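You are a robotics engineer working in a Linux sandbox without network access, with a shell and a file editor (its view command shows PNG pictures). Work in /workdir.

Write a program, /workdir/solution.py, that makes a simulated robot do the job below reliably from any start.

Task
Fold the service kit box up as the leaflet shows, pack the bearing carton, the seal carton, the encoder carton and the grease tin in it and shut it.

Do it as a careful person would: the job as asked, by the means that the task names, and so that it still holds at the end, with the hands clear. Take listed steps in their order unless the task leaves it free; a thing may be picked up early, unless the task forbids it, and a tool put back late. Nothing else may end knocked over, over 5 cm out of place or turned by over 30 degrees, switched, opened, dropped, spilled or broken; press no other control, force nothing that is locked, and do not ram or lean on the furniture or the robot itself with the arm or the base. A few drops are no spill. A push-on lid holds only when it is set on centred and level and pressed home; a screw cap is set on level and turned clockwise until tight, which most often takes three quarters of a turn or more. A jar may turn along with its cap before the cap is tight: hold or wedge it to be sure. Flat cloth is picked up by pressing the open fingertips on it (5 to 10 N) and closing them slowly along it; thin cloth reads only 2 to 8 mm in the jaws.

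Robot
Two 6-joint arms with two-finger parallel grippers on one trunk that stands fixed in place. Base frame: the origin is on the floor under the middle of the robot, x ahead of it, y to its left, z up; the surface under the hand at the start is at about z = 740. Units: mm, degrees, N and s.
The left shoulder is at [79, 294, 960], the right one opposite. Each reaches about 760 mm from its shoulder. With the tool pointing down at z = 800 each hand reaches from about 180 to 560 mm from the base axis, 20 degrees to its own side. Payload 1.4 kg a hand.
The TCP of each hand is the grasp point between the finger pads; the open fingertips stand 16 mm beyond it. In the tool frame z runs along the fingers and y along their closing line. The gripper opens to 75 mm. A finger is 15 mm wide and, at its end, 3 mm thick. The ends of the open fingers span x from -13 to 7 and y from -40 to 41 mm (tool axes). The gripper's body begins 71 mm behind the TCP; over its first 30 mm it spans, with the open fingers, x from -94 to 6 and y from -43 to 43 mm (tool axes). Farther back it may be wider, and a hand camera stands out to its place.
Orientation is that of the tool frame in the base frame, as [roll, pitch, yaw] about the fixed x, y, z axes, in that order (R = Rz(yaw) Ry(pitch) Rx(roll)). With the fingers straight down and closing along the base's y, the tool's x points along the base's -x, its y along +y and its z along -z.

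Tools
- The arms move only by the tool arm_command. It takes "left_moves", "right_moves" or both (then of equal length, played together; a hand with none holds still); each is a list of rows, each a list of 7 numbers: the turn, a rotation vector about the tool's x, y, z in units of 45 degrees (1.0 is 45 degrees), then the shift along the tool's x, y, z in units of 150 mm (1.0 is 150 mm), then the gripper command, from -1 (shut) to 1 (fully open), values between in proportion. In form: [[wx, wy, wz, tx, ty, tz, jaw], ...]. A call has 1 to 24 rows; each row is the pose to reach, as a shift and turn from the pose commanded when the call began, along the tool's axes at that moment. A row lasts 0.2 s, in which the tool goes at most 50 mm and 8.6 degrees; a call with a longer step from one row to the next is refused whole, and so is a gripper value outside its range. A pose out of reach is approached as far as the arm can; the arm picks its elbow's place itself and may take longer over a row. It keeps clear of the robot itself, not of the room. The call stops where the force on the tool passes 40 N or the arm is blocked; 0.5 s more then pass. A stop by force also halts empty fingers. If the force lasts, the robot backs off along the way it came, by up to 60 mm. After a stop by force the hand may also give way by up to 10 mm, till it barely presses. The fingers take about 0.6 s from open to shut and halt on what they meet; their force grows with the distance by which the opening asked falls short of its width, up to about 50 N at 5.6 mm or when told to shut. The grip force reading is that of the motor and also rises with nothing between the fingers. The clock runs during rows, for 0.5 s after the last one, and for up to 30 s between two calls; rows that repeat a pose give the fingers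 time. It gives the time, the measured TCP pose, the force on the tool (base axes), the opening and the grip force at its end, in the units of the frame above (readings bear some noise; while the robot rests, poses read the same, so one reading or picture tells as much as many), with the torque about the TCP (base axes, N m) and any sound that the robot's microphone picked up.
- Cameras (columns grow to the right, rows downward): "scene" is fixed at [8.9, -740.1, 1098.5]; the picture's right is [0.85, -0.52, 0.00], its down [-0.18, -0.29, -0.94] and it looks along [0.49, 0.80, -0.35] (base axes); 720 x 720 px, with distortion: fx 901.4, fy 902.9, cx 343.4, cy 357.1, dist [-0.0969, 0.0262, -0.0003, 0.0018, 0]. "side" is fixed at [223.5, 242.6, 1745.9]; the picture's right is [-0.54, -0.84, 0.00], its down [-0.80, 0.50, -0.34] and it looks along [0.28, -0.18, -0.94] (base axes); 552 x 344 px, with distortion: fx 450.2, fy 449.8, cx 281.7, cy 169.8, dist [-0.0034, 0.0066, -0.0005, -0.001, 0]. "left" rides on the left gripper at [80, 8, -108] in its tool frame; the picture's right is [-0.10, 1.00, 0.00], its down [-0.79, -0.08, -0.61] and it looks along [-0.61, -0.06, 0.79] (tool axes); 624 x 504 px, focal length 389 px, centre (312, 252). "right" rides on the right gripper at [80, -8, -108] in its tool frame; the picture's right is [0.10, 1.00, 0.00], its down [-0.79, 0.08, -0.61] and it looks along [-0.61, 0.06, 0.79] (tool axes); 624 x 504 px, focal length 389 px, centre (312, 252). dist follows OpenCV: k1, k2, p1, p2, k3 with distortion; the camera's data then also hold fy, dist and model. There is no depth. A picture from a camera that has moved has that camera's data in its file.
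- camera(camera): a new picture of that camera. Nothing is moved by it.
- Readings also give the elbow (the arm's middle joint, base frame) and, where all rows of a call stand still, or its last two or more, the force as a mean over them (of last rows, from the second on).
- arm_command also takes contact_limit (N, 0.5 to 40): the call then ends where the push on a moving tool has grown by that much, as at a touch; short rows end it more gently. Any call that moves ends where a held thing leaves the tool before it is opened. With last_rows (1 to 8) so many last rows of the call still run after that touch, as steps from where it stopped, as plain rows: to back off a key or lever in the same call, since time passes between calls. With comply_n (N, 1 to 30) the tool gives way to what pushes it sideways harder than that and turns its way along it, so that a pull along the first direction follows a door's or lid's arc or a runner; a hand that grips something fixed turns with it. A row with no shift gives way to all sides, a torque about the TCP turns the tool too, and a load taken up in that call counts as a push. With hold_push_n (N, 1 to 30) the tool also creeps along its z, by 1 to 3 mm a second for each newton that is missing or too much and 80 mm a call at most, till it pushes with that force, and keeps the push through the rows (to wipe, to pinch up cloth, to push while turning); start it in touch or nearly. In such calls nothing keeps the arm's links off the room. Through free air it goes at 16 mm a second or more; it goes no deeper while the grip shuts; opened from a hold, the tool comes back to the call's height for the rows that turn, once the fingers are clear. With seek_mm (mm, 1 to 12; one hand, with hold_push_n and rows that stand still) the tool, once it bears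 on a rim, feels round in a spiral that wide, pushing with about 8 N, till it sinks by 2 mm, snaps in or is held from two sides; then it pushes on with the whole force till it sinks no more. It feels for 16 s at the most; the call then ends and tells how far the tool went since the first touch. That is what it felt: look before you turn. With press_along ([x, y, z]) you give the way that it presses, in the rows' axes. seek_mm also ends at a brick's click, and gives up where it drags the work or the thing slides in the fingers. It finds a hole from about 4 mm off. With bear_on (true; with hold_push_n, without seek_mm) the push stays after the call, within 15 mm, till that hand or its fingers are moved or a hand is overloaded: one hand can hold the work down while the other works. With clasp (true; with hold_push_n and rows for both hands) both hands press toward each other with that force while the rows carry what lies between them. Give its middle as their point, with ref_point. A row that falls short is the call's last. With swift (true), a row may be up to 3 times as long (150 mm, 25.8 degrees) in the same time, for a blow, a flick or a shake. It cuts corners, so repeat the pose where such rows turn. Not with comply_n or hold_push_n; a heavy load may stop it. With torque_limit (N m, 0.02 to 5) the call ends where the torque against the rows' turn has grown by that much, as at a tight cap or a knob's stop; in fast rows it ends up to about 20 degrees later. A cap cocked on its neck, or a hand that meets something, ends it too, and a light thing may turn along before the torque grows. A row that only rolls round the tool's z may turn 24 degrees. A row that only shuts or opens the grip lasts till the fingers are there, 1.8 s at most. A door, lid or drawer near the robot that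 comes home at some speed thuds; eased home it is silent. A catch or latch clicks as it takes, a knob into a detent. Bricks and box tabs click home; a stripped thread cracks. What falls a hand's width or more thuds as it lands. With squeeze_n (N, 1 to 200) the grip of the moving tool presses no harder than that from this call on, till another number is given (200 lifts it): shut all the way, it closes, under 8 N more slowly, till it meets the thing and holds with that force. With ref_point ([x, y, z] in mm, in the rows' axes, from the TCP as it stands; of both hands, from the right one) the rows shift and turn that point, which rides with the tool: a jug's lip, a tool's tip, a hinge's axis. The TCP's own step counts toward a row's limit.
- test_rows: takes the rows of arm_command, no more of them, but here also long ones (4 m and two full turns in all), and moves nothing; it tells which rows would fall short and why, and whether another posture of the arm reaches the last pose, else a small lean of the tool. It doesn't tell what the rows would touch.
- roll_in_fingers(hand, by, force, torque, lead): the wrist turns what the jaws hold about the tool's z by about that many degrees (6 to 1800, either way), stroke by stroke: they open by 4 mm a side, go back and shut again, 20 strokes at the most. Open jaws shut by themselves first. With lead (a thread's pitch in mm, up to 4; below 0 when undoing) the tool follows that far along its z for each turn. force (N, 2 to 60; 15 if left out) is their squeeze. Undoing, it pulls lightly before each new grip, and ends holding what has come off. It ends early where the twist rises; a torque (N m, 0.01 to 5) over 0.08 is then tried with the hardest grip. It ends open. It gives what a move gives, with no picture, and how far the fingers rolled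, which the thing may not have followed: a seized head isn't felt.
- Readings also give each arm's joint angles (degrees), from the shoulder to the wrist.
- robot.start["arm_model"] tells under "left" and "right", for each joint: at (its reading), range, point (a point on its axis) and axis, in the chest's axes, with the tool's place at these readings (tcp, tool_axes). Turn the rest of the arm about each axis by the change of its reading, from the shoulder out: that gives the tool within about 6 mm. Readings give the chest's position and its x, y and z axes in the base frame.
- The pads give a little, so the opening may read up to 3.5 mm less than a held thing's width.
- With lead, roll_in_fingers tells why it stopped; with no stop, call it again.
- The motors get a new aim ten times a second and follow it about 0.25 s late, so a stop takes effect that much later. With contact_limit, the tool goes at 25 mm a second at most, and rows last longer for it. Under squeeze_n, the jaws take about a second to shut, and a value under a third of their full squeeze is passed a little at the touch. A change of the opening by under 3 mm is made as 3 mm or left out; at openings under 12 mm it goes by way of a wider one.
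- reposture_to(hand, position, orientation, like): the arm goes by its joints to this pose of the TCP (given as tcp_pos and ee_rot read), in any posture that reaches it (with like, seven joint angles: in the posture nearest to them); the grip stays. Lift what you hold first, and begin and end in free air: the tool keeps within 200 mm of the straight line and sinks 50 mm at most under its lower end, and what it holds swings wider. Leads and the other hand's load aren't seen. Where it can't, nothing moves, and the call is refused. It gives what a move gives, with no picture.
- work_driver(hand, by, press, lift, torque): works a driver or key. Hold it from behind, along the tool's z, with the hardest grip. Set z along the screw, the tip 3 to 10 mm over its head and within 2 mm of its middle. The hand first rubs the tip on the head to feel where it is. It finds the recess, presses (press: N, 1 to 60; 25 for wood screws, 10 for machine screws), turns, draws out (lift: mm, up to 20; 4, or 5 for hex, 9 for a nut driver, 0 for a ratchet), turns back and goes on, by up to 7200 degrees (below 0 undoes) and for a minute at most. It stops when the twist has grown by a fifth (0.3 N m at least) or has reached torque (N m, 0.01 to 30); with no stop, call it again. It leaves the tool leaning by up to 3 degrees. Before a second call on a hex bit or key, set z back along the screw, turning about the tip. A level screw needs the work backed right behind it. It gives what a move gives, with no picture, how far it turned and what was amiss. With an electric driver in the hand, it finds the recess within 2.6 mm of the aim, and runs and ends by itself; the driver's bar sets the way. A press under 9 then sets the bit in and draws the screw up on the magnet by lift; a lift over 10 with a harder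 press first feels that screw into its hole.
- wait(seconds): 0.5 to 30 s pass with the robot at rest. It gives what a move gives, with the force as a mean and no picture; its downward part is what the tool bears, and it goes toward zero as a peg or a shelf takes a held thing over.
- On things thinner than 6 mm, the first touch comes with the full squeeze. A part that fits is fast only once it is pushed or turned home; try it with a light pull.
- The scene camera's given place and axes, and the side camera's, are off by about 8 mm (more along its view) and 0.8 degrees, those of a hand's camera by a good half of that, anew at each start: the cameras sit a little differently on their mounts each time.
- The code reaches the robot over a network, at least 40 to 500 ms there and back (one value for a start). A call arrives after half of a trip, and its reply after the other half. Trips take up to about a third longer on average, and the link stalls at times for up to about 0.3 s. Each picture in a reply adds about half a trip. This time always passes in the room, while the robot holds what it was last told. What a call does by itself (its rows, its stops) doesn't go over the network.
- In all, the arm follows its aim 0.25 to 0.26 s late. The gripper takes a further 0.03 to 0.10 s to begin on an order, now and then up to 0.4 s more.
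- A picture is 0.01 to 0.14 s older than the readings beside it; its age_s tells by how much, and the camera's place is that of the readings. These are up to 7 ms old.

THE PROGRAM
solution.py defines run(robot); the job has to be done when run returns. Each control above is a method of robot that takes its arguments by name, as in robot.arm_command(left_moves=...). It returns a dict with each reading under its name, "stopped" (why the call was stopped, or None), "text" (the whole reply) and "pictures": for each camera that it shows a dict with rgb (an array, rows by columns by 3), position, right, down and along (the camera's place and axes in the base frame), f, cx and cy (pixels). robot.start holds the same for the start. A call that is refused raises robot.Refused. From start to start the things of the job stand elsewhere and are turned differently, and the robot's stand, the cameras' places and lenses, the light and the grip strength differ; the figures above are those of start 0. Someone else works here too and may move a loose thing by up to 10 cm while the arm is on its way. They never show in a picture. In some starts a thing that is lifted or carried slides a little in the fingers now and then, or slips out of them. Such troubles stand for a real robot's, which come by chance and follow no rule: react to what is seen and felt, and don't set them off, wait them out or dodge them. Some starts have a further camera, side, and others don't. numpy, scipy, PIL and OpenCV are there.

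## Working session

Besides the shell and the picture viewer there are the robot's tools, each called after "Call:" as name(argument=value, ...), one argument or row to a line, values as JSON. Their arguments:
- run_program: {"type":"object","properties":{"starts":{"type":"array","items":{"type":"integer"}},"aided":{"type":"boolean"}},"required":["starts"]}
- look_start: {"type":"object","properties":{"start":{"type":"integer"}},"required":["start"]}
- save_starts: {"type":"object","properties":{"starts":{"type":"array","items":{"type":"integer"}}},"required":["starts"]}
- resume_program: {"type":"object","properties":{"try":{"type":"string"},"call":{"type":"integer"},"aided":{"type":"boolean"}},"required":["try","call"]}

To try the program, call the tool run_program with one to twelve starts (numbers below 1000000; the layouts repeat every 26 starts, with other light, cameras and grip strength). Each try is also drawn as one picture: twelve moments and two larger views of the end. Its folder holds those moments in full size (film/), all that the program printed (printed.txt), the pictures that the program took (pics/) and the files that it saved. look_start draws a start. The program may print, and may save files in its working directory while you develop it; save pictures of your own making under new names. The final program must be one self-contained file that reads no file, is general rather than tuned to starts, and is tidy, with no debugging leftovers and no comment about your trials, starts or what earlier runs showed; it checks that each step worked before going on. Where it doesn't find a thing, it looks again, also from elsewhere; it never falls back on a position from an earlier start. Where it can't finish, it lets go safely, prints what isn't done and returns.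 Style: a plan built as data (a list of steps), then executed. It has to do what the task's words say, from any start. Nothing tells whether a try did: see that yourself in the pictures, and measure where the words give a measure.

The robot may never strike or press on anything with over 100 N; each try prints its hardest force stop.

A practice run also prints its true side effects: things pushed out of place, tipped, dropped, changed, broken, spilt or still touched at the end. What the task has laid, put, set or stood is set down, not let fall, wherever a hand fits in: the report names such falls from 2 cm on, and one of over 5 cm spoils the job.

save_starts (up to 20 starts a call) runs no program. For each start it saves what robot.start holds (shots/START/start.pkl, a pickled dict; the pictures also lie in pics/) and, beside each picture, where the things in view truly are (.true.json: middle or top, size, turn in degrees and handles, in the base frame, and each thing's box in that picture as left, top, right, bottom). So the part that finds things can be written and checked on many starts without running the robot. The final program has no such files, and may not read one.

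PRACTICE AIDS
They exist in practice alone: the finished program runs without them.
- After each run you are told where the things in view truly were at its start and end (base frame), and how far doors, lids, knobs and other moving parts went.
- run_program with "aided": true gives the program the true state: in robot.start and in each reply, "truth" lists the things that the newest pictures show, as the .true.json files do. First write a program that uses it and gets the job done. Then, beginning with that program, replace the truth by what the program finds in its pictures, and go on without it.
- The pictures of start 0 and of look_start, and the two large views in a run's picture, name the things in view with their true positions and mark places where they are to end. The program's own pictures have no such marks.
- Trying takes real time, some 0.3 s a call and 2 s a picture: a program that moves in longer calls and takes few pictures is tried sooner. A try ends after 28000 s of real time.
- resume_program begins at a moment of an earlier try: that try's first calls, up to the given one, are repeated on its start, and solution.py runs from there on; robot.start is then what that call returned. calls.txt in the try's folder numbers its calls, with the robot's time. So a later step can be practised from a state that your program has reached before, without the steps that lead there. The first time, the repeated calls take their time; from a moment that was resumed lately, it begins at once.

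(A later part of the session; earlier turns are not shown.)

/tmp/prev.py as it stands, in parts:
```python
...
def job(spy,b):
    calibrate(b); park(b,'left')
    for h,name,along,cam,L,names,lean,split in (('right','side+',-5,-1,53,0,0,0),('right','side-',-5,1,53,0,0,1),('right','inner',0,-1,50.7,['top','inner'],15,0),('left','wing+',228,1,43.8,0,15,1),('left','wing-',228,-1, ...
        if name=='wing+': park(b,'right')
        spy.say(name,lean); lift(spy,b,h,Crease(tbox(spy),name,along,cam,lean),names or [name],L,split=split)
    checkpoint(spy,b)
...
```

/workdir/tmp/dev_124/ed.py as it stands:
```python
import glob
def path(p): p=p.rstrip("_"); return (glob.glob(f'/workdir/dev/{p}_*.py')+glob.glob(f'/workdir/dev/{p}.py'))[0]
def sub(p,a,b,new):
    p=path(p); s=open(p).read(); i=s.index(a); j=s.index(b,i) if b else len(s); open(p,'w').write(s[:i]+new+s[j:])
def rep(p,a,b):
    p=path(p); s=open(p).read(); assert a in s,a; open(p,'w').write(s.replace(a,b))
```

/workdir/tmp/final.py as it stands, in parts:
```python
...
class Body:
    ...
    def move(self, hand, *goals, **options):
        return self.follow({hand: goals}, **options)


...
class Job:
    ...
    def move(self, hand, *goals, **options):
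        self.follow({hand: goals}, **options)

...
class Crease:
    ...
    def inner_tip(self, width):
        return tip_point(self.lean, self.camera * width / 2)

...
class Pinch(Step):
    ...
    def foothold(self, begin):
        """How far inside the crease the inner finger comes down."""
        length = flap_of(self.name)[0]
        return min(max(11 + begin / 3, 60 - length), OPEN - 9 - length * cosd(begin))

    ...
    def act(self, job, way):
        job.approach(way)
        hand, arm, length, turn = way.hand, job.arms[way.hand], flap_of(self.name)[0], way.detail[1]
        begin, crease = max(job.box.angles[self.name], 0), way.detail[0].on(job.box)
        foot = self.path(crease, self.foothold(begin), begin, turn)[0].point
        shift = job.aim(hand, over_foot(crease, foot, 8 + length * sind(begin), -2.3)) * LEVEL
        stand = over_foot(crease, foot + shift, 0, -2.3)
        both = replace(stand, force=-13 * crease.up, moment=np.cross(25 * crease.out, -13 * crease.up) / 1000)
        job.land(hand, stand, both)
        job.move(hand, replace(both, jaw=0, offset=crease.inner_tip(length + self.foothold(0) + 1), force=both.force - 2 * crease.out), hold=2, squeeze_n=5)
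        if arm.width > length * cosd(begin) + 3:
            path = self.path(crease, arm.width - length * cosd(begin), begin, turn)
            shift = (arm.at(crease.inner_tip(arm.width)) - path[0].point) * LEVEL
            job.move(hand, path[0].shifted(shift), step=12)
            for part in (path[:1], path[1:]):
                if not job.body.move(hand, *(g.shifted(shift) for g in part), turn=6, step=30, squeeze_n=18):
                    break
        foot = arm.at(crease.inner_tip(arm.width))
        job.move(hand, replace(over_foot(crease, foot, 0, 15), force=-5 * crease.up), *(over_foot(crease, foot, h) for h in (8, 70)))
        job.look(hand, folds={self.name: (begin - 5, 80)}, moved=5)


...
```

```bash
cd /workdir; cat > tmp/e2.py <<'E'
from ed import *
rep('p7b','''        job.move(hand, replace(both, jaw=0, offset=crease.inner_tip(length + self.foothold(0) + 1), force=both.force - 2 * crease.out), hold=2, squeeze_n=5)
''','''        closed = replace(both, jaw=0, offset=crease.inner_tip(length + self.foothold(0) + 1), force=both.force - 2 * crease.out)
        job.move(hand, closed, hold=2, squeeze_n=5)
''')
E
cd dev; PYTHONPATH=. python3 ../tmp/e2.py; cd ..; cat dev/p0_head.py dev/final.py; python3 dev/final.py solution.py; python3 -c "import solution"; wc solution.py; grep -n "note(\|\.ck(\|say(\|spy\|open(\|pickle" solution.py; cat dev/p3_box.py dev/p5b_find.py
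```

```text
"""Folds the service kit box, packs the three cartons and the tin in it, and shuts it.

The plan is a list of steps (make_plan). Each step offers many ways for the hands to do it; the easiest that is in
reach and clear of everything is taken, and the box is slid to a better place if there is none. The box, its folds and
the errors of the arms and cameras are tracked in the pictures, and a step is repeated until they show it to be done.
Units: mm, degrees, N.
"""
"""Builds the self-contained program: python3 dev/final.py OUT"""
import ast,glob,re,sys,collections
parts=['p0_head','p1_math','p1b_shape','p2_robot','p3_box','p4_see','p5_belief','p5b_find','p6_plan']
files=[f'/workdir/dev/{p}.py' for p in parts]+sorted(glob.glob('/workdir/dev/p7*.py'))
text=''.join(open(f).read() for f in files)
text=''.join(l for l in text.splitlines(True) if not re.match(r'\s*(job\.note\(|job\.ck\(|self\.robot\.say\(|self\.note\()',l))
assert not re.search(r'\bspy\b|\.note\(|\.ck\(|\.say\(|truth|pickle',text)
text=re.sub(r'\n{4,}','\n\n\n',text)
tree=ast.parse(text); open(sys.argv[1],'w').write(text)
loads=collections.Counter(n.id for n in ast.walk(tree) if isinstance(n,ast.Name) and isinstance(n.ctx,ast.Load))
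attrs=collections.Counter(n.attr for n in ast.walk(tree) if isinstance(n,ast.Attribute) and isinstance(n.ctx,ast.Load))
for n in ast.walk(tree):
    if isinstance(n,(ast.FunctionDef,ast.ClassDef)) and not loads[n.name]+attrs[n.name] and not n.name.startswith('__') and n.name!='run': print('unused def',n.name)
    if isinstance(n,(ast.Import,ast.ImportFrom)):
        for a in n.names:
            if not loads[a.asname or a.name]: print('unused import',a.name)
    if isinstance(n,ast.Name) and isinstance(n.ctx,ast.Store) and n.id.isupper() and not loads[n.id]+attrs[n.id]: print('unused const',n.id)
    if isinstance(n,ast.Attribute) and isinstance(n.ctx,ast.Store) and not attrs[n.attr]: print('unused attr',n.attr)
    if isinstance(n,ast.FunctionDef):
        used={m.id for m in ast.walk(n) if isinstance(m,ast.Name) and isinstance(m.ctx,ast.Load)}
        for m in ast.walk(n):
            if isinstance(m,ast.Name) and isinstance(m.ctx,ast.Store) and m.id not in used and m.id!='_': print('unused var',n.name,m.id)
import builtins
stored={n.id for n in ast.walk(tree) if isinstance(n,ast.Name) and isinstance(n.ctx,ast.Store)}|{n.name for n in ast.walk(tree) if isinstance(n,(ast.FunctionDef,ast.ClassDef,ast.ExceptHandler))}|{n.arg for n in ast.walk(tree) if isinstance(n,ast.arg)}|{(a.asname or a.name) for n in ast.walk(tree) if isinstance(n,(ast.Import,ast.ImportFrom)) for a in n.names}
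print('undefined',[k for k in loads if k not in stored and not hasattr(builtins,k)])
L=text.splitlines(); print(len(L),'lines; longest',sorted(map(len,L))[-5:],'over 150:',sum(len(l)>150 for l in L))
undefined []
2684 lines; longest [142, 143, 145, 149, 149] over 150: 0
  2684  16321 131241 solution.py


# ---------------------------------------------------------- the box's shape
# Box frame: origin in the middle of the floor, u across, v toward the lid.

TABLE, CARD = 740.0, 3.0
HALF_U, HALF_V, WALL = 91.5, 81.6, 53.0
EAR_V, ROLL_V, LID_V, FLAP_V, WING_U = 78.2, 141.5, 134.6, 287.4, 87.0


@dataclass
class Panel:
    parent: str
    pivot: np.ndarray
    axis: np.ndarray
    outline: np.ndarray


def make_panels():
    def panel(parent, pivot, axis, outline):
        points = np.array([(*p, 0) for p in outline], float)
        if np.cross(points, np.roll(points, -1, 0))[:, 2].sum() < 0:
            points = points[::-1]
        return Panel(parent, vec(*pivot, 0), np.asarray(axis, float), points)

    def both_halves(half):
        return half + [(-u, v) for u, v in reversed(half)]

    panels = {
        "floor": panel("", (0, 0), EX, both_halves([(HALF_U, -HALF_V), (HALF_U, HALF_V)])),
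        "front": panel("floor", (0, -HALF_V), -EX, both_halves([(HALF_U, -HALF_V), (HALF_U, -LID_V)])),
        "top": panel("front", (0, -LID_V), -EX, both_halves([(89, -LID_V), (89, -ROLL_V)])),
        "inner": panel("top", (0, -ROLL_V), -EX, both_halves(
            [(89, -ROLL_V), (86.5, -192.2), (68, -192.2), (66, -195), (36, -195), (34, -192.2)])),
        "back": panel("floor", (0, HALF_V), EX, both_halves([(HALF_U, HALF_V), (HALF_U, LID_V)])),
        "lid": panel("back", (0, LID_V), EX, both_halves([(WING_U, LID_V), (WING_U, FLAP_V)])),
        "flap": panel("lid", (0, FLAP_V), EX, both_halves([(82, FLAP_V), (70, 331.8)])),
    }
    ear = [(94, EAR_V), (142.6, EAR_V), (142.6, 118.7), (132.6, 139), (94, 139)]
    wing = [(WING_U, 140.5), (102.5, 148), (119, 167.2), (130.8, 192), (130.8, 264.5), (WING_U, 282)]
    for s, mark in ((1, "+"), (-1, "-")):
        side = [(HALF_U, -EAR_V), (HALF_U + WALL, -EAR_V), (HALF_U + WALL, EAR_V), (HALF_U, EAR_V)]
        panels["side" + mark] = panel("floor", (s * HALF_U, 0), -s * EY, [(s * u, v) for u, v in side])
        panels["wing" + mark] = panel("lid", (s * WING_U, 0), -s * EY, [(s * u, v) for u, v in wing])
        for t, end in ((-1, "front"), (1, "back")):
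            panels[f"{end} ear{mark}"] = panel("side" + mark, (0, t * EAR_V), t * EX, [(s * u, t * v) for u, v in ear])
    return panels


PANELS = make_panels()


def edge_samples(spacing=5.0):
    """Points along the panels' edges: panel index, place, direction."""
    rows = []
    for k, p in enumerate(PANELS.values()):
        for a, b in zip(p.outline, np.roll(p.outline, -1, 0)):
            count = int(np.linalg.norm(b - a) / spacing)
            rows += [(k, a + (b - a) * (i + 0.5) / count, unit(b - a)) for i in range(count)]
    return [np.array(column) for column in zip(*rows)]


def blank_map():
    """The panel that each cell of the flat blank belongs to, four cells to the millimetre."""
    cells = np.full((2800, 2800), 255, np.uint8)
    for k, p in enumerate(PANELS.values()):
        cv2.fillPoly(cells, [(4 * p.outline[:, 1::-1] + 1400).round().astype(np.int32)], k)
    return cells


EDGE_PANEL, EDGE_PLACE, EDGE_ALONG = edge_samples()
BLANK_MAP = blank_map()


@dataclass
class Box:
    """Where the box lies and how far each crease is folded."""
    centre: np.ndarray
    yaw: float
    angles: dict = field(default_factory=lambda: dict.fromkeys(PANELS, 0.0))

    @property
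    def axes(self):
        return rot(EZ, self.yaw)

    def at(self, u, v, height=0.0):
        """A place given from the floor's upper face."""
        return vec(*self.centre, TABLE + CARD) + self.axes @ vec(u, v, height)

    def folded(self, angles):
        return replace(self, angles={**self.angles, **angles})

    def toward(self, other, share):
        return replace(self, centre=self.centre + (other.centre - self.centre) * share, yaw=self.yaw + (other.yaw - self.yaw) * share)

    def distance(self, other):
        """About how far its ends have to go."""
        return np.linalg.norm(other.centre - self.centre) + 3 * abs(wrap(other.yaw - self.yaw))

    def holds(self, point):
        return bool((np.abs((point - self.at(0, 0)) @ self.axes)[:2] < (HALF_U - 12, HALF_V - 12)).all())

    def outline(self):
        """Points along the edges of all panels."""
        return np.concatenate([EDGE_PLACE[EDGE_PANEL == k][::3] @ r.T + t for k, (r, t) in enumerate(list(self.frames().values())[1:])])

    def frames(self):
        out = {"": (self.axes, vec(*self.centre, TABLE + CARD / 2))}
        for name, p in PANELS.items():
            (r, t), own = out[p.parent], rot(p.axis, self.angles[name])
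            out[name] = r @ own, t + r @ (p.pivot - own @ p.pivot)
        return out

    def on(self, name, u, v, height=0.0):
        """Where a point of the flat blank has gone with its panel."""
        r, t = self.frames()[name]
        return r @ vec(u, v, height) + t

    def solids(self):
        """The corners of each panel, given from the box's foot."""
        frames = replace(self, centre=np.zeros(2), yaw=0.0).frames()
        return [(1, (np.vstack([p.outline - CARD / 2 * EZ, p.outline + CARD / 2 * EZ]) @ frames[n][0].T + frames[n][1] - TABLE * EZ))
                for n, p in PANELS.items()]

    def first_hit(self, origin, rays):
        """After how many of its lengths each ray meets the card."""
        nearest = np.full(rays.shape[:-1], np.inf)
        for k, (r, t) in enumerate(list(self.frames().values())[1:]):
            start, ahead = (origin - t) @ r, rays @ r
            for level in (-CARD / 2, CARD / 2):
                far = (level - start[2]) / (ahead[..., 2] + 1e-9)
                cell = np.clip(4 * (start[:2] + far[..., None] * ahead[..., :2]) + 1400.5, 0, 2799).astype(int)
                nearest = np.where((BLANK_MAP[cell[..., 0], cell[..., 1]] == k) & (far > 0), np.minimum(nearest, far), nearest)
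        return nearest


# ------------------------------------------------- the rest of the table top

SIZES = {"encoder carton": vec(62, 46, 19), "grease tin": vec(46, 46, 18), "seal carton": vec(50, 46, 16), "bearing carton": vec(44, 44, 17)}
LEAFLET_WIDTH, LEAFLET_LENGTH, LEAFLET_LEAN = 420.0, 297.0, 30.0


def table_edge(views):
    """The x at which the table begins."""
    xs, ys = np.arange(120.0, 480, 2), np.arange(-480.0, 481, 8)
    table, grey = (sum(view.from_above(view.kinds[kind], xs, ys).sum(1) for view in views) for kind in ("table", "grey"))
    return xs[np.cumsum(table / (table + grey + 1) - 0.35).argmin()]


def bare_spots(views, edge):
    """Places on either side of the blank round which nothing but the table is seen."""
    xs, ys = np.arange(edge, 680, 5), np.arange(-680.0, 681, 5)
    table = np.max([view.from_above(view.kinds["table"], xs, ys) for view in views], 0)
    share = cv2.blur(table, (21, 21), borderType=cv2.BORDER_CONSTANT)
    spots = product(range(14, len(xs), 8), range(0, len(ys), 8))
    return np.reshape([(xs[i], ys[j], TABLE) for i, j in spots if share[i, j] > 0.97 and abs(ys[j]) > 200], (-1, 3))


def find_leaflet(views, edge):
    """The leaflet's foot is where white begins beyond the table's colour."""
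    across = (-LEAFLET_WIDTH / 2, LEAFLET_WIDTH / 2)
    solids = [(1, corners([0], across, (0, 60)) @ rot(EY, LEAFLET_LEAN).T), (-1, corners((-30, 0), across, [0]))]
    sights = [(view, (view.kinds["grey"] & view.bright) * 1.0 - view.kinds["table"]) for view in views]
    centre, yaw, _ = locate(sights, solids, vec(edge + 330, 0), np.arange(-36.0, 37, 3), 260, 5)
    axes = rot(EZ, yaw) @ rot(EY, LEAFLET_LEAN)
    return Block(vec(*centre, TABLE) + axes @ vec(60, 0, LEAFLET_LENGTH / 2), axes, vec(64, LEAFLET_WIDTH / 2 + 6, LEAFLET_LENGTH / 2))


def thing_evidence(view, name, box):
    """A thing's colour, with the label and the glare that lie within it. Beside
    the box the table speaks against it, and on the box such card as is too low to hide it."""
    coloured = cv2.morphologyEx(view.kinds[name].astype(np.uint8), cv2.MORPH_OPEN, np.ones((2, 2)))
    for contour in cv2.findContours(coloured, cv2.RETR_EXTERNAL, cv2.CHAIN_APPROX_SIMPLE)[0]:
        cv2.fillConvexPoly(coloured, cv2.convexHull(contour), 1)
    eye, rays = view.camera.position, view.camera.rays(np.dstack(np.meshgrid(*(np.arange(1.5, size, 4) for size in view.size))))
    heights = (eye[2] + np.minimum(box.first_hit(eye, rays), 1e6) * rays[..., 2] - TABLE).astype(np.float32)
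    heights = np.abs(cv2.resize(heights, coloured.shape[::-1], interpolation=cv2.INTER_NEAREST))
    against = view.kinds["table"] & ~view.bright & (heights > 300) | view.kinds["card"] & (heights < 12) & (coloured == 0)
    return np.where(against, -1.0, coloured)


def find_thing(views, name, box, near, span, level):
    """A carton or the tin that lies on a level, by its colour and shape. None if it is not seen."""
    half, round_ = SIZES[name] / 2, "tin" in name
    rim = [(cosd(a), sind(a), z) for a in range(0, 360, 15) for z in (1.5, 2)]
    solid = (rim if round_ else corners((-1, 1), (-1, 1), (0, 2))) * half + (level - TABLE) * EZ
    around = lambda yaw, turn, step: yaw + np.arange(-turn, turn + 1.0, step) if not round_ else [0.0]
    sights = [(view, view.kinds[name]) for view in views]
    centre, _, _ = locate(sights, [(-0.3, solid * (2, 2, 1)), (1, solid)], near[:2], around(0, 90, 30), span, 4)
    best, found = 0.0, None
    for view in views:
        evidence = thing_evidence(view, name, box)
        if view.from_above(evidence > 0, *(c + np.arange(-50.0, 51, 4) for c in centre)).sum() > 25:
            place, yaw, _ = locate([(view, evidence)], [(1, solid)], centre, around(0, 90, 6), 36, 2)
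            place, yaw, share = locate([(view, evidence)], [(1, solid)], place, around(yaw, 6, 1.5), 5, 0.7)
            sharpness = view.camera.focal[0] / np.linalg.norm(view.camera.position - vec(*place, TABLE))
            if share > 0.25 and share ** 2 * sharpness > best:
                best, found = share ** 2 * sharpness, Block(vec(*place, level + half[2]), rot(EZ, yaw), half)
    return found
```

Call:
run_program(
  starts=[104,105,106,107,108,109,110,111,112,113,114,115],
  aided=false,
)

```text
start 104: the program ran to its end; ended at 2132 s after 1054 calls; force stops 1, the hardest at 40 N; side effects: none; picture: runs/125_start104/film.png
truly, at the start (base frame, mm): service kit box middle [486.0, -14.0, 741.0], turned -12.0 degrees; bearing carton middle [465.0, -266.0, 748.0], turned -118.0 degrees; service kit box inside top [486.0, -12.0, 743.0], turned -12.0 degrees; seal carton middle [378.0, -371.0, 748.0], turned 101.0 degrees; encoder carton middle [453.0, 384.0, 749.0], turned -117.0 degrees; grease tin middle [716.0, 294.0, 749.0], turned -147.0 degrees; service kit box left back ear middle [393.0, 116.0, 741.0], turned to 0.0 degrees (shut 90.0, open 0.0); service kit box left front ear middle [347.0, -94.0, 741.0], turned to -0.0 degrees (shut 90.0, open 0.0); service kit box inner wall middle [450.0, -178.0, 741.0], turned to -0.0 degrees (shut 90.0, open 0.0); service kit box wall top middle [456.0, -149.0, 741.0], turned to -0.0 degrees (shut 90.0, open 0.0); service kit box front wall middle [463.0, -120.0, 741.0], turned to -0.0 degrees (shut 90.0, open 0.0); service kit box left side middle [370.0, 11.0, 741.0], turned to 0.0 degrees (shut 90.0, open 0.0); service kit box left lid wing middle [427.0, 219.0, 741.0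], turned to 0.0 degrees (shut 90.0, open 0.0); service kit box back wall middle [509.0, 92.0, 741.0], turned to -0.0 degrees (shut 90.0, open 0.0); service kit box right front ear middle [578.0, -144.0, 741.0], turned to -0.0 degrees (shut 90.0, open 0.0); service kit box lid middle [531.0, 193.0, 741.0], turned to 0.0 degrees (shut 90.0, open 0.0)
truly, at the end (base frame, mm): service kit box middle [441.0, 7.0, 741.0], turned 16.0 degrees; bearing carton middle [404.0, -30.0, 751.0], turned 16.0 degrees; service kit box inside top [441.0, 9.0, 743.0], turned 16.0 degrees; seal carton middle [483.0, -14.0, 751.0], turned -74.0 degrees; encoder carton middle [392.0, 32.0, 752.0], turned 106.0 degrees; grease tin middle [464.0, 56.0, 752.0], turned -131.0 degrees; service kit box back wall middle [419.0, 87.0, 768.0], turned to 87.8 degrees (shut 90.0, open 0.0); service kit box left back ear middle [360.0, 66.0, 768.0], turned to 89.5 degrees (shut 90.0, open 0.0); service kit box wall top middle [462.0, -68.0, 795.0], turned to 74.5 degrees (shut 90.0, open 0.0); service kit box right back ear middle [480.0, 99.0, 768.0], turned to 89.9 degrees (shut 90.0, open 0.0); service kit box front wall middle [463.0, -71.0, 768.0], turned to 89.7 degrees (shut 90.0, open 0.0); service kit box inner wall middle [461.0, -65.0, 770.0], turned to 104.4 degrees (shut 90.0, open 0.0); service kit box lid flap middle [460.0, -60.0, 766.0], turned to 85.3 degrees (shut 90.0, open 0.0); service kit box left side middle [353.0, -18.0, 768.0], turned to 89.6 degrees (shut 90.0, open 0.0); service kit box lid middle [439.0, 14.0, 791.0], turned to 94.5 degrees (shut 90.0, open 0.0); service kit box left lid wing middle [357.0, -12.0, 771.0], turned to 91.2 degrees (shut 90.0, open 0.0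)
truly, parts that move: service kit box left back ear turns from 90 (shut) to 0 (open) degrees: 0 at the start, -31.7 to 156.4 on the way, 89.5 at the end; service kit box left front ear turns from 90 (shut) to 0 (open) degrees: -0 at the start, -31.8 to 156.6 on the way, 89.6 at the end; service kit box inner wall turns from 90 (shut) to 0 (open) degrees: -0 at the start, -0.1 to 126.5 on the way, 104.4 at the end; service kit box wall top turns from 90 (shut) to 0 (open) degrees: -0 at the start, -0.8 to 79.5 on the way, 74.5 at the end; service kit box front wall turns from 90 (shut) to 0 (open) degrees: -0 at the start, -0.2 to 92.9 on the way, 89.7 at the end; service kit box left side turns from 90 (shut) to 0 (open) degrees: 0 at the start, 0 to 148.2 on the way, 89.6 at the end; service kit box left lid wing turns from 90 (shut) to 0 (open) degrees: 0 at the start, 0 to 161 on the way, 91.2 at the end; service kit box back wall turns from 90 (shut) to 0 (open) degrees: -0 at the start, -2.3 to 90.5 on the way, 87.8 at the end
fold wing-: stopped in row 10 (left hand): the force on the tool passed its limit at 40 N (the readings are from after the stop); the commanded pose is now the measured one
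The box is folded, packed and shut.

start 105: the program ran to its end; ended at 1913 s after 1036 calls; force stops 1, the hardest at 40 N; side effects: none; picture: runs/125_start105/film.png
truly, at the start (base frame, mm): service kit box middle [367.0, -51.0, 741.0], turned 17.0 degrees; bearing carton middle [413.0, -451.0, 748.0], turned -45.0 degrees; service kit box inside top [367.0, -49.0, 743.0], turned 17.0 degrees; seal carton middle [423.0, -371.0, 748.0], turned 164.0 degrees; encoder carton middle [377.0, 376.0, 749.0], turned -57.0 degrees; grease tin middle [490.0, 183.0, 749.0], turned 72.0 degrees; service kit box wall top middle [408.0, -183.0, 741.0], turned to -0.0 degrees (shut 90.0, open 0.0); service kit box front wall middle [399.0, -154.0, 741.0], turned to -0.0 degrees (shut 90.0, open 0.0); service kit box left front ear middle [286.0, -188.0, 741.0], turned to -0.0 degrees (shut 90.0, open 0.0); service kit box inner wall middle [416.0, -211.0, 741.0], turned to -0.0 degrees (shut 90.0, open 0.0); service kit box left side middle [254.0, -85.0, 741.0], turned to 0.0 degrees (shut 90.0, open 0.0); service kit box left back ear middle [223.0, 18.0, 741.0], turned to 0.0 degrees (shut 90.0, open 0.0); service kit box back wall middle [336.0, 53.0, 741.0], turned to -0.0 degrees (shut 90.0, open 0.0); service kit box left lid wing middle [202.0, 123.0, 741.0], turned to 0.0 degrees (shut 90.0, open 0.0); service kit box right front ear middle [512.0, -119.0, 741.0], turned to -0.0 degrees (shut 90.0, open 0.0); service kit box lid middle [306.0, 151.0, 741.0], turned to -0.0 degrees (shut 90.0, open 0.0)
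truly, at the end (base frame, mm): service kit box middle [456.0, -70.0, 741.0], turned 1.0 degrees; encoder carton middle [414.0, -37.0, 752.0], turned -91.0 degrees; grease tin middle [502.0, -32.0, 752.0], turned 12.0 degrees; service kit box wall top middle [456.0, -149.0, 795.0], turned to 74.7 degrees (shut 90.0, open 0.0); service kit box front wall middle [456.0, -152.0, 768.0], turned to 89.7 degrees (shut 90.0, open 0.0); service kit box inner wall middle [456.0, -145.0, 770.0], turned to 104.2 degrees (shut 90.0, open 0.0); service kit box lid flap middle [456.0, -141.0, 766.0], turned to 85.7 degrees (shut 90.0, open 0.0); service kit box left side middle [364.0, -71.0, 768.0], turned to 90.4 degrees (shut 90.0, open 0.0); service kit box left lid wing middle [368.0, -67.0, 771.0], turned to 88.1 degrees (shut 90.0, open 0.0); service kit box lid middle [456.0, -64.0, 791.0], turned to 94.2 degrees (shut 90.0, open 0.0); service kit box left back ear middle [393.0, 8.0, 768.0], turned to 89.5 degrees (shut 90.0, open 0.0); service kit box right lid wing middle [541.0, -65.0, 771.0], turned to 93.5 degrees (shut 90.0, open 0.0); service kit box right side middle [547.0, -69.0, 768.0], turned to 89.6 degrees (shut 90.0, open 0.0); service kit box back wall middle [455.0, 12.0, 768.0], turned to 88.3 degrees (shut 90.0, open 0.0); service kit box right back ear middle [517.0, 9.0, 768.0], turned to 89.5 degrees (shut 90.0, open 0.0)
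truly, parts that move: service kit box wall top turns from 90 (shut) to 0 (open) degrees: -0 at the start, -1.2 to 79.6 on the way, 74.7 at the end; service kit box front wall turns from 90 (shut) to 0 (open) degrees: -0 at the start, -0.2 to 91 on the way, 89.7 at the end; service kit box left front ear turns from 90 (shut) to 0 (open) degrees: -0 at the start, -62.3 to 156.2 on the way, 89.6 at the end; service kit box inner wall turns from 90 (shut) to 0 (open) degrees: -0 at the start, -0.8 to 125.8 on the way, 104.2 at the end; service kit box left side turns from 90 (shut) to 0 (open) degrees: 0 at the start, 0 to 157.1 on the way, 90.4 at the end; service kit box left back ear turns from 90 (shut) to 0 (open) degrees: 0 at the start, -62.3 to 155.9 on the way, 89.5 at the end; service kit box back wall turns from 90 (shut) to 0 (open) degrees: -0 at the start, -2.6 to 90.5 on the way, 88.3 at the end; service kit box left lid wing turns from 90 (shut) to 0 (open) degrees: 0 at the start, 0 to 154.3 on the way, 88.1 at the end
The box is folded, packed and shut.

start 106: the program ran to its end; ended at 1864 s after 1004 calls; force stops 0; side effects: none; picture: runs/125_start106/film.png
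truly, at the start (base frame, mm): service kit box middle [494.0, -39.0, 741.0], turned 17.0 degrees; bearing carton middle [428.0, -493.0, 748.0], turned -107.0 degrees; service kit box inside top [493.0, -37.0, 743.0], turned 17.0 degrees; seal carton middle [619.0, -381.0, 748.0], turned 171.0 degrees; encoder carton middle [453.0, 408.0, 749.0], turned -44.0 degrees; grease tin middle [605.0, 320.0, 749.0], turned -2.0 degrees; service kit box lid flap middle [403.0, 257.0, 741.0], turned to 0.0 degrees (shut 90.0, open 0.0); service kit box lid middle [432.0, 163.0, 741.0], turned to 0.0 degrees (shut 90.0, open 0.0); service kit box right lid wing middle [534.0, 198.0, 741.0], turned to 0.0 degrees (shut 90.0, open 0.0); service kit box left lid wing middle [328.0, 135.0, 741.0], turned to 0.0 degrees (shut 90.0, open 0.0); service kit box left front ear middle [412.0, -176.0, 741.0], turned to -0.0 degrees (shut 90.0, open 0.0)
truly, at the end (base frame, mm): service kit box middle [433.0, 8.0, 741.0], turned 15.0 degrees; grease tin middle [457.0, 57.0, 752.0], turned -63.0 degrees; service kit box back wall middle [411.0, 88.0, 768.0], turned to 87.8 degrees (shut 90.0, open 0.0); service kit box wall top middle [454.0, -67.0, 795.0], turned to 77.2 degrees (shut 90.0, open 0.0); service kit box right back ear middle [472.0, 100.0, 768.0], turned to 89.8 degrees (shut 90.0, open 0.0); service kit box front wall middle [455.0, -71.0, 768.0], turned to 89.6 degrees (shut 90.0, open 0.0); service kit box inner wall middle [453.0, -64.0, 770.0], turned to 101.8 degrees (shut 90.0, open 0.0); service kit box lid flap middle [451.0, -59.0, 766.0], turned to 85.2 degrees (shut 90.0, open 0.0); service kit box lid middle [431.0, 15.0, 791.0], turned to 94.6 degrees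 (shut 90.0, open 0.0); service kit box left side middle [345.0, -16.0, 768.0], turned to 89.7 degrees (shut 90.0, open 0.0); service kit box left lid wing middle [349.0, -10.0, 771.0], turned to 93.2 degrees (shut 90.0, open 0.0); service kit box right lid wing middle [516.0, 36.0, 771.0], turned to 90.1 degrees (shut 90.0, open 0.0); service kit box right side middle [521.0, 33.0, 768.0], turned to 89.7 degrees (shut 90.0, open 0.0)
truly, parts that move: service kit box lid flap turns from 90 (shut) to 0 (open) degrees: 0 at the start, 0 to 119.6 on the way, 85.2 at the end; service kit box lid turns from 90 (shut) to 0 (open) degrees: 0 at the start, -0.7 to 94.6 on the way, 94.6 at the end; service kit box right lid wing turns from 90 (shut) to 0 (open) degrees: 0 at the start, 0 to 162.7 on the way, 90.1 at the end; service kit box left lid wing turns from 90 (shut) to 0 (open) degrees: 0 at the start, 0 to 168.8 on the way, 93.2 at the end; service kit box left front ear turns from 90 (shut) to 0 (open) degrees: -0 at the start, -53.1 to 156.1 on the way, 89.6 at the end; service kit box back wall turns from 90 (shut) to 0 (open) degrees: -0 at the start, -1.7 to 90.5 on the way, 87.8 at the end; service kit box left back ear turns from 90 (shut) to 0 (open) degrees: 0 at the start, -53.1 to 156.6 on the way, 89.5 at the end; service kit box right back ear turns from 90 (shut) to 0 (open) degrees: 0 at the start, -16.3 to 155.9 on the way, 89.8 at the end
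fold side-: the right arm was stopped on its way
The box is folded, packed and shut.

start 107: the program ran to its end; ended at 1893 s after 988 calls; force stops 0; side effects: none; picture: runs/125_start107/film.png
truly, at the start (base frame, mm): service kit box middle [396.0, -126.0, 741.0], turned -21.0 degrees; bearing carton middle [249.0, -349.0, 748.0], turned 89.0 degrees; service kit box inside top [397.0, -125.0, 743.0], turned -21.0 degrees; seal carton middle [406.0, -490.0, 748.0], turned 38.0 degrees; encoder carton middle [607.0, 362.0, 749.0], turned 141.0 degrees; grease tin middle [323.0, 404.0, 749.0], turned -61.0 degrees; service kit box left front ear middle [247.0, -183.0, 741.0], turned to -0.0 degrees (shut 90.0, open 0.0); service kit box left side middle [286.0, -83.0, 741.0], turned to 0.0 degrees (shut 90.0, open 0.0); service kit box front wall middle [356.0, -227.0, 741.0], turned to -0.0 degrees (shut 90.0, open 0.0); service kit box wall top middle [346.0, -255.0, 741.0], turned to -0.0 degrees (shut 90.0, open 0.0); service kit box inner wall middle [335.0, -282.0, 741.0], turned to -0.0 degrees (shut 90.0, open 0.0); service kit box left back ear middle [325.0, 17.0, 741.0], turned to 0.0 degrees (shut 90.0, open 0.0); service kit box back wall middle [436.0, -26.0, 741.0], turned to -0.0 degrees (shut 90.0, open 0.0); service kit box right front ear middle [467.0, -270.0, 741.0], turned to -0.0 degrees (shut 90.0, open 0.0); service kit box right side middle [506.0, -170.0, 741.0], turned to 0.0 degrees (shut 90.0, open 0.0); service kit box right back ear middle [545.0, -69.0, 741.0], turned to 0.0 degrees (shut 90.0, open 0.0)
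truly, at the end (base frame, mm): service kit box middle [453.0, -36.0, 741.0], turned 15.0 degrees; grease tin middle [483.0, 9.0, 752.0], turned 148.0 degrees; service kit box wall top middle [473.0, -112.0, 795.0], turned to 79.2 degrees (shut 90.0, open 0.0); service kit box front wall middle [474.0, -115.0, 768.0], turned to 89.6 degrees (shut 90.0, open 0.0); service kit box inner wall middle [472.0, -108.0, 770.0], turned to 99.9 degrees (shut 90.0, open 0.0); service kit box lid flap middle [471.0, -104.0, 766.0], turned to 85.3 degrees (shut 90.0, open 0.0); service kit box left side middle [364.0, -60.0, 768.0], turned to 89.7 degrees (shut 90.0, open 0.0); service kit box left lid wing middle [368.0, -54.0, 771.0], turned to 90.8 degrees (shut 90.0, open 0.0); service kit box back wall middle [431.0, 44.0, 768.0], turned to 87.8 degrees (shut 90.0, open 0.0); service kit box lid middle [451.0, -29.0, 791.0], turned to 94.5 degrees (shut 90.0, open 0.0); service kit box right back ear middle [493.0, 56.0, 768.0], turned to 89.5 degrees (shut 90.0, open 0.0); service kit box right lid wing middle [534.0, -10.0, 771.0], turned to 95.2 degrees (shut 90.0, open 0.0); service kit box right side middle [541.0, -12.0, 768.0], turned to 89.7 degrees (shut 90.0, open 0.0)
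truly, parts that move: service kit box left front ear turns from 90 (shut) to 0 (open) degrees: -0 at the start, -56.5 to 156.1 on the way, 89.6 at the end; service kit box left side turns from 90 (shut) to 0 (open) degrees: 0 at the start, 0 to 155.2 on the way, 89.7 at the end; service kit box front wall turns from 90 (shut) to 0 (open) degrees: -0 at the start, -0.2 to 90.6 on the way, 89.6 at the end; service kit box wall top turns from 90 (shut) to 0 (open) degrees: -0 at the start, -0.8 to 85.5 on the way, 79.2 at the end; service kit box inner wall turns from 90 (shut) to 0 (open) degrees: -0 at the start, -0.5 to 125.5 on the way, 99.9 at the end; service kit box left back ear turns from 90 (shut) to 0 (open) degrees: 0 at the start, -56.5 to 156.2 on the way, 89.5 at the end; service kit box back wall turns from 90 (shut) to 0 (open) degrees: -0 at the start, -1.5 to 90.5 on the way, 87.8 at the end; service kit box right front ear turns from 90 (shut) to 0 (open) degrees: -0 at the start, -11.5 to 156.7 on the way, 89.6 at the end
The box is folded, packed and shut.

start 108: the program ran to its end; ended at 1823 s after 907 calls; force stops 0; side effects: none; picture: runs/125_start108/film.png
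truly, at the start (base frame, mm): service kit box middle [397.0, 138.0, 741.0], turned 179.0 degrees; bearing carton middle [406.0, -265.0, 748.0], turned -160.0 degrees; service kit box inside top [397.0, 136.0, 743.0], turned 179.0 degrees; seal carton middle [612.0, -259.0, 748.0], turned -100.0 degrees; encoder carton middle [432.0, 418.0, 749.0], turned 36.0 degrees; grease tin middle [567.0, 480.0, 749.0], turned -174.0 degrees; service kit box right lid wing middle [284.0, -74.0, 741.0], turned to 0.0 degrees (shut 90.0, open 0.0); service kit box lid middle [392.0, -73.0, 741.0], turned to 0.0 degrees (shut 90.0, open 0.0); service kit box lid flap middle [389.0, -172.0, 741.0], turned to 0.0 degrees (shut 90.0, open 0.0); service kit box right back ear middle [276.0, 34.0, 741.0], turned to 0.0 degrees (shut 90.0, open 0.0); service kit box right front ear middle [282.0, 249.0, 741.0], turned to -0.0 degrees (shut 90.0, open 0.0); service kit box back wall middle [394.0, 30.0, 741.0], turned to -0.0 degrees (shut 90.0, open 0.0); service kit box front wall middle [400.0, 246.0, 741.0], turned to -0.0 degrees (shut 90.0, open 0.0); service kit box wall top middle [400.0, 276.0, 741.0], turned to -0.0 degrees (shut 90.0, open 0.0); service kit box right side middle [279.0, 141.0, 741.0], turned to 0.0 degrees (shut 90.0, open 0.0); service kit box inner wall middle [401.0, 306.0, 741.0], turned to -0.0 degrees (shut 90.0, open 0.0)
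truly, at the end (base frame, mm): service kit box middle [413.0, 113.0, 741.0], turned 180.0 degrees; bearing carton middle [450.0, 141.0, 751.0], turned -90.0 degrees; service kit box inside top [413.0, 111.0, 743.0], turned 180.0 degrees; seal carton middle [373.0, 140.0, 751.0], turned -1.0 degrees; encoder carton middle [446.0, 80.0, 752.0], turned -1.0 degrees; grease tin middle [365.0, 83.0, 752.0], turned 81.0 degrees; service kit box wall top middle [414.0, 191.0, 795.0], turned to 80.4 degrees (shut 90.0, open 0.0); service kit box front wall middle [414.0, 194.0, 768.0], turned to 89.5 degrees (shut 90.0, open 0.0); service kit box inner wall middle [414.0, 187.0, 770.0], turned to 98.7 degrees (shut 90.0, open 0.0); service kit box lid flap middle [414.0, 183.0, 766.0], turned to 85.1 degrees (shut 90.0, open 0.0); service kit box lid middle [413.0, 106.0, 791.0], turned to 94.7 degrees (shut 90.0, open 0.0); service kit box right side middle [322.0, 113.0, 768.0], turned to 89.7 degrees (shut 90.0, open 0.0); service kit box right lid wing middle [326.0, 108.0, 771.0], turned to 89.9 degrees (shut 90.0, open 0.0); service kit box left lid wing middle [499.0, 108.0, 771.0], turned to 94.1 degrees (shut 90.0, open 0.0); service kit box left side middle [505.0, 112.0, 768.0], turned to 89.7 degrees (shut 90.0, open 0.0); service kit box back wall middle [413.0, 30.0, 768.0], turned to 87.8 degrees (shut 90.0, open 0.0)
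truly, parts that move: service kit box right lid wing turns from 90 (shut) to 0 (open) degrees: 0 at the start, 0 to 159.9 on the way, 89.9 at the end; service kit box lid turns from 90 (shut) to 0 (open) degrees: 0 at the start, -1.1 to 94.7 on the way, 94.7 at the end; service kit box lid flap turns from 90 (shut) to 0 (open) degrees: 0 at the start, 0 to 116.4 on the way, 85.1 at the end; service kit box right back ear turns from 90 (shut) to 0 (open) degrees: 0 at the start, -24.4 to 155.2 on the way, 89.8 at the end; service kit box right front ear turns from 90 (shut) to 0 (open) degrees: -0 at the start, -24.4 to 156 on the way, 89.6 at the end; service kit box back wall turns from 90 (shut) to 0 (open) degrees: -0 at the start, -2.3 to 90.5 on the way, 87.8 at the end; service kit box front wall turns from 90 (shut) to 0 (open) degrees: -0 at the start, -0.2 to 90.6 on the way, 89.5 at the end; service kit box wall top turns from 90 (shut) to 0 (open) degrees: -0 at the start, -1.4 to 86.6 on the way, 80.4 at the end
The box is folded, packed and shut.

start 109: the program ran to its end; ended at 2012 s after 1055 calls; force stops 0; side effects: none; picture: runs/125_start109/film.png
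truly, at the start (base frame, mm): service kit box middle [401.0, -96.0, 741.0], turned -20.0 degrees; bearing carton middle [651.0, -328.0, 748.0], turned 82.0 degrees; service kit box inside top [402.0, -95.0, 743.0], turned -20.0 degrees; seal carton middle [581.0, -176.0, 748.0], turned -37.0 degrees; encoder carton middle [475.0, 305.0, 749.0], turned 20.0 degrees; grease tin middle [389.0, 347.0, 749.0], turned -164.0 degrees; service kit box front wall middle [364.0, -198.0, 741.0], turned to -0.0 degrees (shut 90.0, open 0.0); service kit box wall top middle [354.0, -226.0, 741.0], turned to -0.0 degrees (shut 90.0, open 0.0); service kit box inner wall middle [344.0, -254.0, 741.0], turned to -0.0 degrees (shut 90.0, open 0.0); service kit box left lid wing middle [373.0, 142.0, 741.0], turned to 0.0 degrees (shut 90.0, open 0.0); service kit box left back ear middle [327.0, 45.0, 741.0], turned to 0.0 degrees (shut 90.0, open 0.0); service kit box left front ear middle [253.0, -157.0, 741.0], turned to -0.0 degrees (shut 90.0, open 0.0); service kit box right front ear middle [475.0, -238.0, 741.0], turned to -0.0 degrees (shut 90.0, open 0.0); service kit box left side middle [290.0, -56.0, 741.0], turned to 0.0 degrees (shut 90.0, open 0.0); service kit box lid middle [473.0, 102.0, 741.0], turned to 0.0 degrees (shut 90.0, open 0.0); service kit box back wall middle [438.0, 5.0, 741.0], turned to -0.0 degrees (shut 90.0, open 0.0)
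truly, at the end (base frame, mm): service kit box middle [439.0, -1.0, 741.0], turned 14.0 degrees; bearing carton middle [403.0, -38.0, 751.0], turned 15.0 degrees; service kit box inside top [438.0, 0.0, 743.0], turned 14.0 degrees; seal carton middle [484.0, -21.0, 751.0], turned 14.0 degrees; encoder carton middle [390.0, 22.0, 752.0], turned -76.0 degrees; grease tin middle [469.0, 43.0, 752.0], turned 106.0 degrees; service kit box wall top middle [458.0, -77.0, 795.0], turned to 76.2 degrees (shut 90.0, open 0.0); service kit box back wall middle [418.0, 79.0, 768.0], turned to 87.8 degrees (shut 90.0, open 0.0); service kit box left back ear middle [359.0, 59.0, 768.0], turned to 89.5 degrees (shut 90.0, open 0.0); service kit box front wall middle [459.0, -80.0, 768.0], turned to 89.6 degrees (shut 90.0, open 0.0); service kit box right back ear middle [480.0, 90.0, 768.0], turned to 90.4 degrees (shut 90.0, open 0.0); service kit box inner wall middle [457.0, -74.0, 770.0], turned to 102.8 degrees (shut 90.0, open 0.0); service kit box lid flap middle [456.0, -69.0, 767.0], turned to 85.7 degrees (shut 90.0, open 0.0); service kit box left side middle [350.0, -24.0, 768.0], turned to 89.6 degrees (shut 90.0, open 0.0); service kit box left lid wing middle [354.0, -18.0, 771.0], turned to 92.1 degrees (shut 90.0, open 0.0); service kit box lid middle [437.0, 6.0, 792.0], turned to 94.2 degrees (shut 90.0, open 0.0)
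truly, parts that move: service kit box front wall turns from 90 (shut) to 0 (open) degrees: -0 at the start, -0.2 to 90.6 on the way, 89.6 at the end; service kit box wall top turns from 90 (shut) to 0 (open) degrees: -0 at the start, -0.6 to 80.6 on the way, 76.2 at the end; service kit box inner wall turns from 90 (shut) to 0 (open) degrees: -0 at the start, -0.1 to 123.7 on the way, 102.8 at the end; service kit box left lid wing turns from 90 (shut) to 0 (open) degrees: 0 at the start, 0 to 163.7 on the way, 92.1 at the end; service kit box left back ear turns from 90 (shut) to 0 (open) degrees: 0 at the start, -34.8 to 155.8 on the way, 89.5 at the end; service kit box left front ear turns from 90 (shut) to 0 (open) degrees: -0 at the start, -34.8 to 156.2 on the way, 89.6 at the end; service kit box right front ear turns from 90 (shut) to 0 (open) degrees: -0 at the start, -26.5 to 157.2 on the way, 89.9 at the end; service kit box left side turns from 90 (shut) to 0 (open) degrees: 0 at the start, 0 to 149 on the way, 89.6 at the end
The box is folded, packed and shut.

start 110: the program ran to its end; ended at 1670 s after 1019 calls; force stops 0; side effects: none; picture: runs/125_start110/film.png
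truly, at the start (base frame, mm): service kit box middle [410.0, -35.0, 741.0], turned -154.0 degrees; bearing carton middle [491.0, -432.0, 748.0], turned -66.0 degrees; service kit box inside top [411.0, -36.0, 743.0], turned -154.0 degrees; seal carton middle [299.0, -423.0, 748.0], turned 83.0 degrees; encoder carton middle [438.0, 250.0, 749.0], turned -35.0 degrees; grease tin middle [317.0, 313.0, 749.0], turned -168.0 degrees; service kit box inner wall middle [338.0, 117.0, 741.0], turned to -0.0 degrees (shut 90.0, open 0.0); service kit box wall top middle [351.0, 90.0, 741.0], turned to -0.0 degrees (shut 90.0, open 0.0); service kit box front wall middle [364.0, 63.0, 741.0], turned to -0.0 degrees (shut 90.0, open 0.0); service kit box right front ear middle [258.0, 11.0, 741.0], turned to -0.0 degrees (shut 90.0, open 0.0); service kit box right back ear middle [351.0, -183.0, 741.0], turned to 0.0 degrees (shut 90.0, open 0.0); service kit box right side middle [304.0, -86.0, 741.0], turned to 0.0 degrees (shut 90.0, open 0.0); service kit box left front ear middle [470.0, 113.0, 741.0], turned to -0.0 degrees (shut 90.0, open 0.0); service kit box right lid wing middle [406.0, -275.0, 741.0], turned to 0.0 degrees (shut 90.0, open 0.0); service kit box back wall middle [457.0, -132.0, 741.0], turned to -0.0 degrees (shut 90.0, open 0.0); service kit box left side middle [517.0, 17.0, 741.0], turned to 0.0 degrees (shut 90.0, open 0.0)
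truly, at the end (base frame, mm): service kit box middle [453.0, 10.0, 741.0], turned 166.0 degrees; seal carton middle [419.0, 44.0, 751.0], turned -105.0 degrees; encoder carton middle [481.0, -30.0, 752.0], turned -105.0 degrees; grease tin middle [402.0, -10.0, 752.0], turned 163.0 degrees; service kit box wall top middle [473.0, 86.0, 795.0], turned to 79.2 degrees (shut 90.0, open 0.0); service kit box back wall middle [433.0, -70.0, 768.0], turned to 87.7 degrees (shut 90.0, open 0.0); service kit box front wall middle [474.0, 89.0, 768.0], turned to 89.6 degrees (shut 90.0, open 0.0); service kit box inner wall middle [472.0, 82.0, 770.0], turned to 99.9 degrees (shut 90.0, open 0.0); service kit box lid flap middle [471.0, 78.0, 768.0], turned to 85.8 degrees (shut 90.0, open 0.0); service kit box right side middle [364.0, 33.0, 768.0], turned to 89.6 degrees (shut 90.0, open 0.0); service kit box right lid wing middle [367.0, 27.0, 772.0], turned to 88.0 degrees (shut 90.0, open 0.0); service kit box lid middle [451.0, 3.0, 792.0], turned to 94.0 degrees (shut 90.0, open 0.0); service kit box left lid wing middle [534.0, -15.0, 772.0], turned to 96.3 degrees (shut 90.0, open 0.0); service kit box left side middle [542.0, -13.0, 768.0], turned to 89.6 degrees (shut 90.0, open 0.0)
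truly, parts that move: service kit box inner wall turns from 90 (shut) to 0 (open) degrees: -0 at the start, -0 to 131.3 on the way, 99.9 at the end; service kit box wall top turns from 90 (shut) to 0 (open) degrees: -0 at the start, -1 to 84.1 on the way, 79.2 at the end; service kit box front wall turns from 90 (shut) to 0 (open) degrees: -0 at the start, -0.2 to 90.6 on the way, 89.6 at the end; service kit box right front ear turns from 90 (shut) to 0 (open) degrees: -0 at the start, -48.6 to 156.7 on the way, 89.6 at the end; service kit box right back ear turns from 90 (shut) to 0 (open) degrees: 0 at the start, -48.6 to 155.9 on the way, 89.7 at the end; service kit box right side turns from 90 (shut) to 0 (open) degrees: 0 at the start, 0 to 153.1 on the way, 89.6 at the end; service kit box left front ear turns from 90 (shut) to 0 (open) degrees: -0 at the start, -42.8 to 157.1 on the way, 89.6 at the end; service kit box right lid wing turns from 90 (shut) to 0 (open) degrees: 0 at the start, 0 to 153.1 on the way, 88 at the end
The box is folded, packed and shut.

start 111: the program ran to its end; ended at 1759 s after 1013 calls; force stops 0; side effects: none; picture: runs/125_start111/film.png
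truly, at the start (base frame, mm): service kit box middle [390.0, -52.0, 741.0], turned 167.0 degrees; bearing carton middle [421.0, -436.0, 748.0], turned 13.0 degrees; service kit box inside top [390.0, -53.0, 743.0], turned 167.0 degrees; seal carton middle [554.0, -277.0, 748.0], turned -106.0 degrees; encoder carton middle [367.0, 255.0, 749.0], turned 65.0 degrees; grease tin middle [455.0, 322.0, 749.0], turned -138.0 degrees; service kit box right front ear middle [299.0, 80.0, 741.0], turned to -0.0 degrees (shut 90.0, open 0.0); service kit box wall top middle [421.0, 83.0, 741.0], turned to -0.0 degrees (shut 90.0, open 0.0); service kit box front wall middle [415.0, 54.0, 741.0], turned to -0.0 degrees (shut 90.0, open 0.0); service kit box inner wall middle [428.0, 112.0, 741.0], turned to -0.0 degrees (shut 90.0, open 0.0); service kit box right side middle [275.0, -25.0, 741.0], turned to -0.0 degrees (shut 90.0, open 0.0); service kit box right back ear middle [251.0, -130.0, 741.0], turned to 0.0 degrees (shut 90.0, open 0.0); service kit box right lid wing middle [237.0, -237.0, 741.0], turned to 0.0 degrees (shut 90.0, open 0.0); service kit box back wall middle [366.0, -157.0, 741.0], turned to -0.0 degrees (shut 90.0, open 0.0); service kit box lid middle [343.0, -258.0, 741.0], turned to 0.0 degrees (shut 90.0, open 0.0); service kit box left front ear middle [529.0, 27.0, 741.0], turned to -0.0 degrees (shut 90.0, open 0.0)
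truly, at the end (base frame, mm): service kit box middle [456.0, 34.0, 741.0], turned 164.0 degrees; bearing carton middle [502.0, 51.0, 751.0], turned 163.0 degrees; service kit box inside top [456.0, 32.0, 743.0], turned 164.0 degrees; seal carton middle [422.0, 67.0, 751.0], turned -107.0 degrees; encoder carton middle [480.0, -7.0, 752.0], turned -17.0 degrees; grease tin middle [401.0, 13.0, 752.0], turned 117.0 degrees; service kit box wall top middle [478.0, 109.0, 795.0], turned to 77.7 degrees (shut 90.0, open 0.0); service kit box front wall middle [479.0, 113.0, 768.0], turned to 89.6 degrees (shut 90.0, open 0.0); service kit box inner wall middle [477.0, 106.0, 770.0], turned to 101.4 degrees (shut 90.0, open 0.0); service kit box lid flap middle [476.0, 101.0, 766.0], turned to 85.3 degrees (shut 90.0, open 0.0); service kit box right side middle [368.0, 59.0, 768.0], turned to 89.7 degrees (shut 90.0, open 0.0); service kit box right lid wing middle [371.0, 54.0, 771.0], turned to 88.1 degrees (shut 90.0, open 0.0); service kit box back wall middle [434.0, -46.0, 768.0], turned to 87.8 degrees (shut 90.0, open 0.0); service kit box right back ear middle [375.0, -24.0, 768.0], turned to 89.9 degrees (shut 90.0, open 0.0); service kit box lid middle [455.0, 27.0, 791.0], turned to 94.5 degrees (shut 90.0, open 0.0); service kit box left back ear middle [495.0, -58.0, 768.0], turned to 89.8 degrees (shut 90.0, open 0.0)
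truly, parts that move: service kit box right front ear turns from 90 (shut) to 0 (open) degrees: -0 at the start, -23.9 to 156.3 on the way, 89.9 at the end; service kit box wall top turns from 90 (shut) to 0 (open) degrees: -0 at the start, -1.6 to 81.8 on the way, 77.7 at the end; service kit box front wall turns from 90 (shut) to 0 (open) degrees: -0 at the start, -0.2 to 90.6 on the way, 89.6 at the end; service kit box inner wall turns from 90 (shut) to 0 (open) degrees: -0 at the start, -0.4 to 125.5 on the way, 101.4 at the end; service kit box right side turns from 90 (shut) to 0 (open) degrees: -0 at the start, -0 to 147.8 on the way, 89.7 at the end; service kit box right back ear turns from 90 (shut) to 0 (open) degrees: 0 at the start, -24.1 to 155.6 on the way, 89.9 at the end; service kit box right lid wing turns from 90 (shut) to 0 (open) degrees: 0 at the start, 0 to 160.4 on the way, 88.1 at the end; service kit box back wall turns from 90 (shut) to 0 (open) degrees: -0 at the start, -3 to 90.5 on the way, 87.8 at the end
press side-: stopped in row 3 (left hand): the arm was blocked (hand on something outside); the commanded pose is now the measured one
The box is folded, packed and shut.

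start 112: the program ran to its end; ended at 1922 s after 1014 calls; force stops 0; side effects: none; picture: runs/125_start112/film.png
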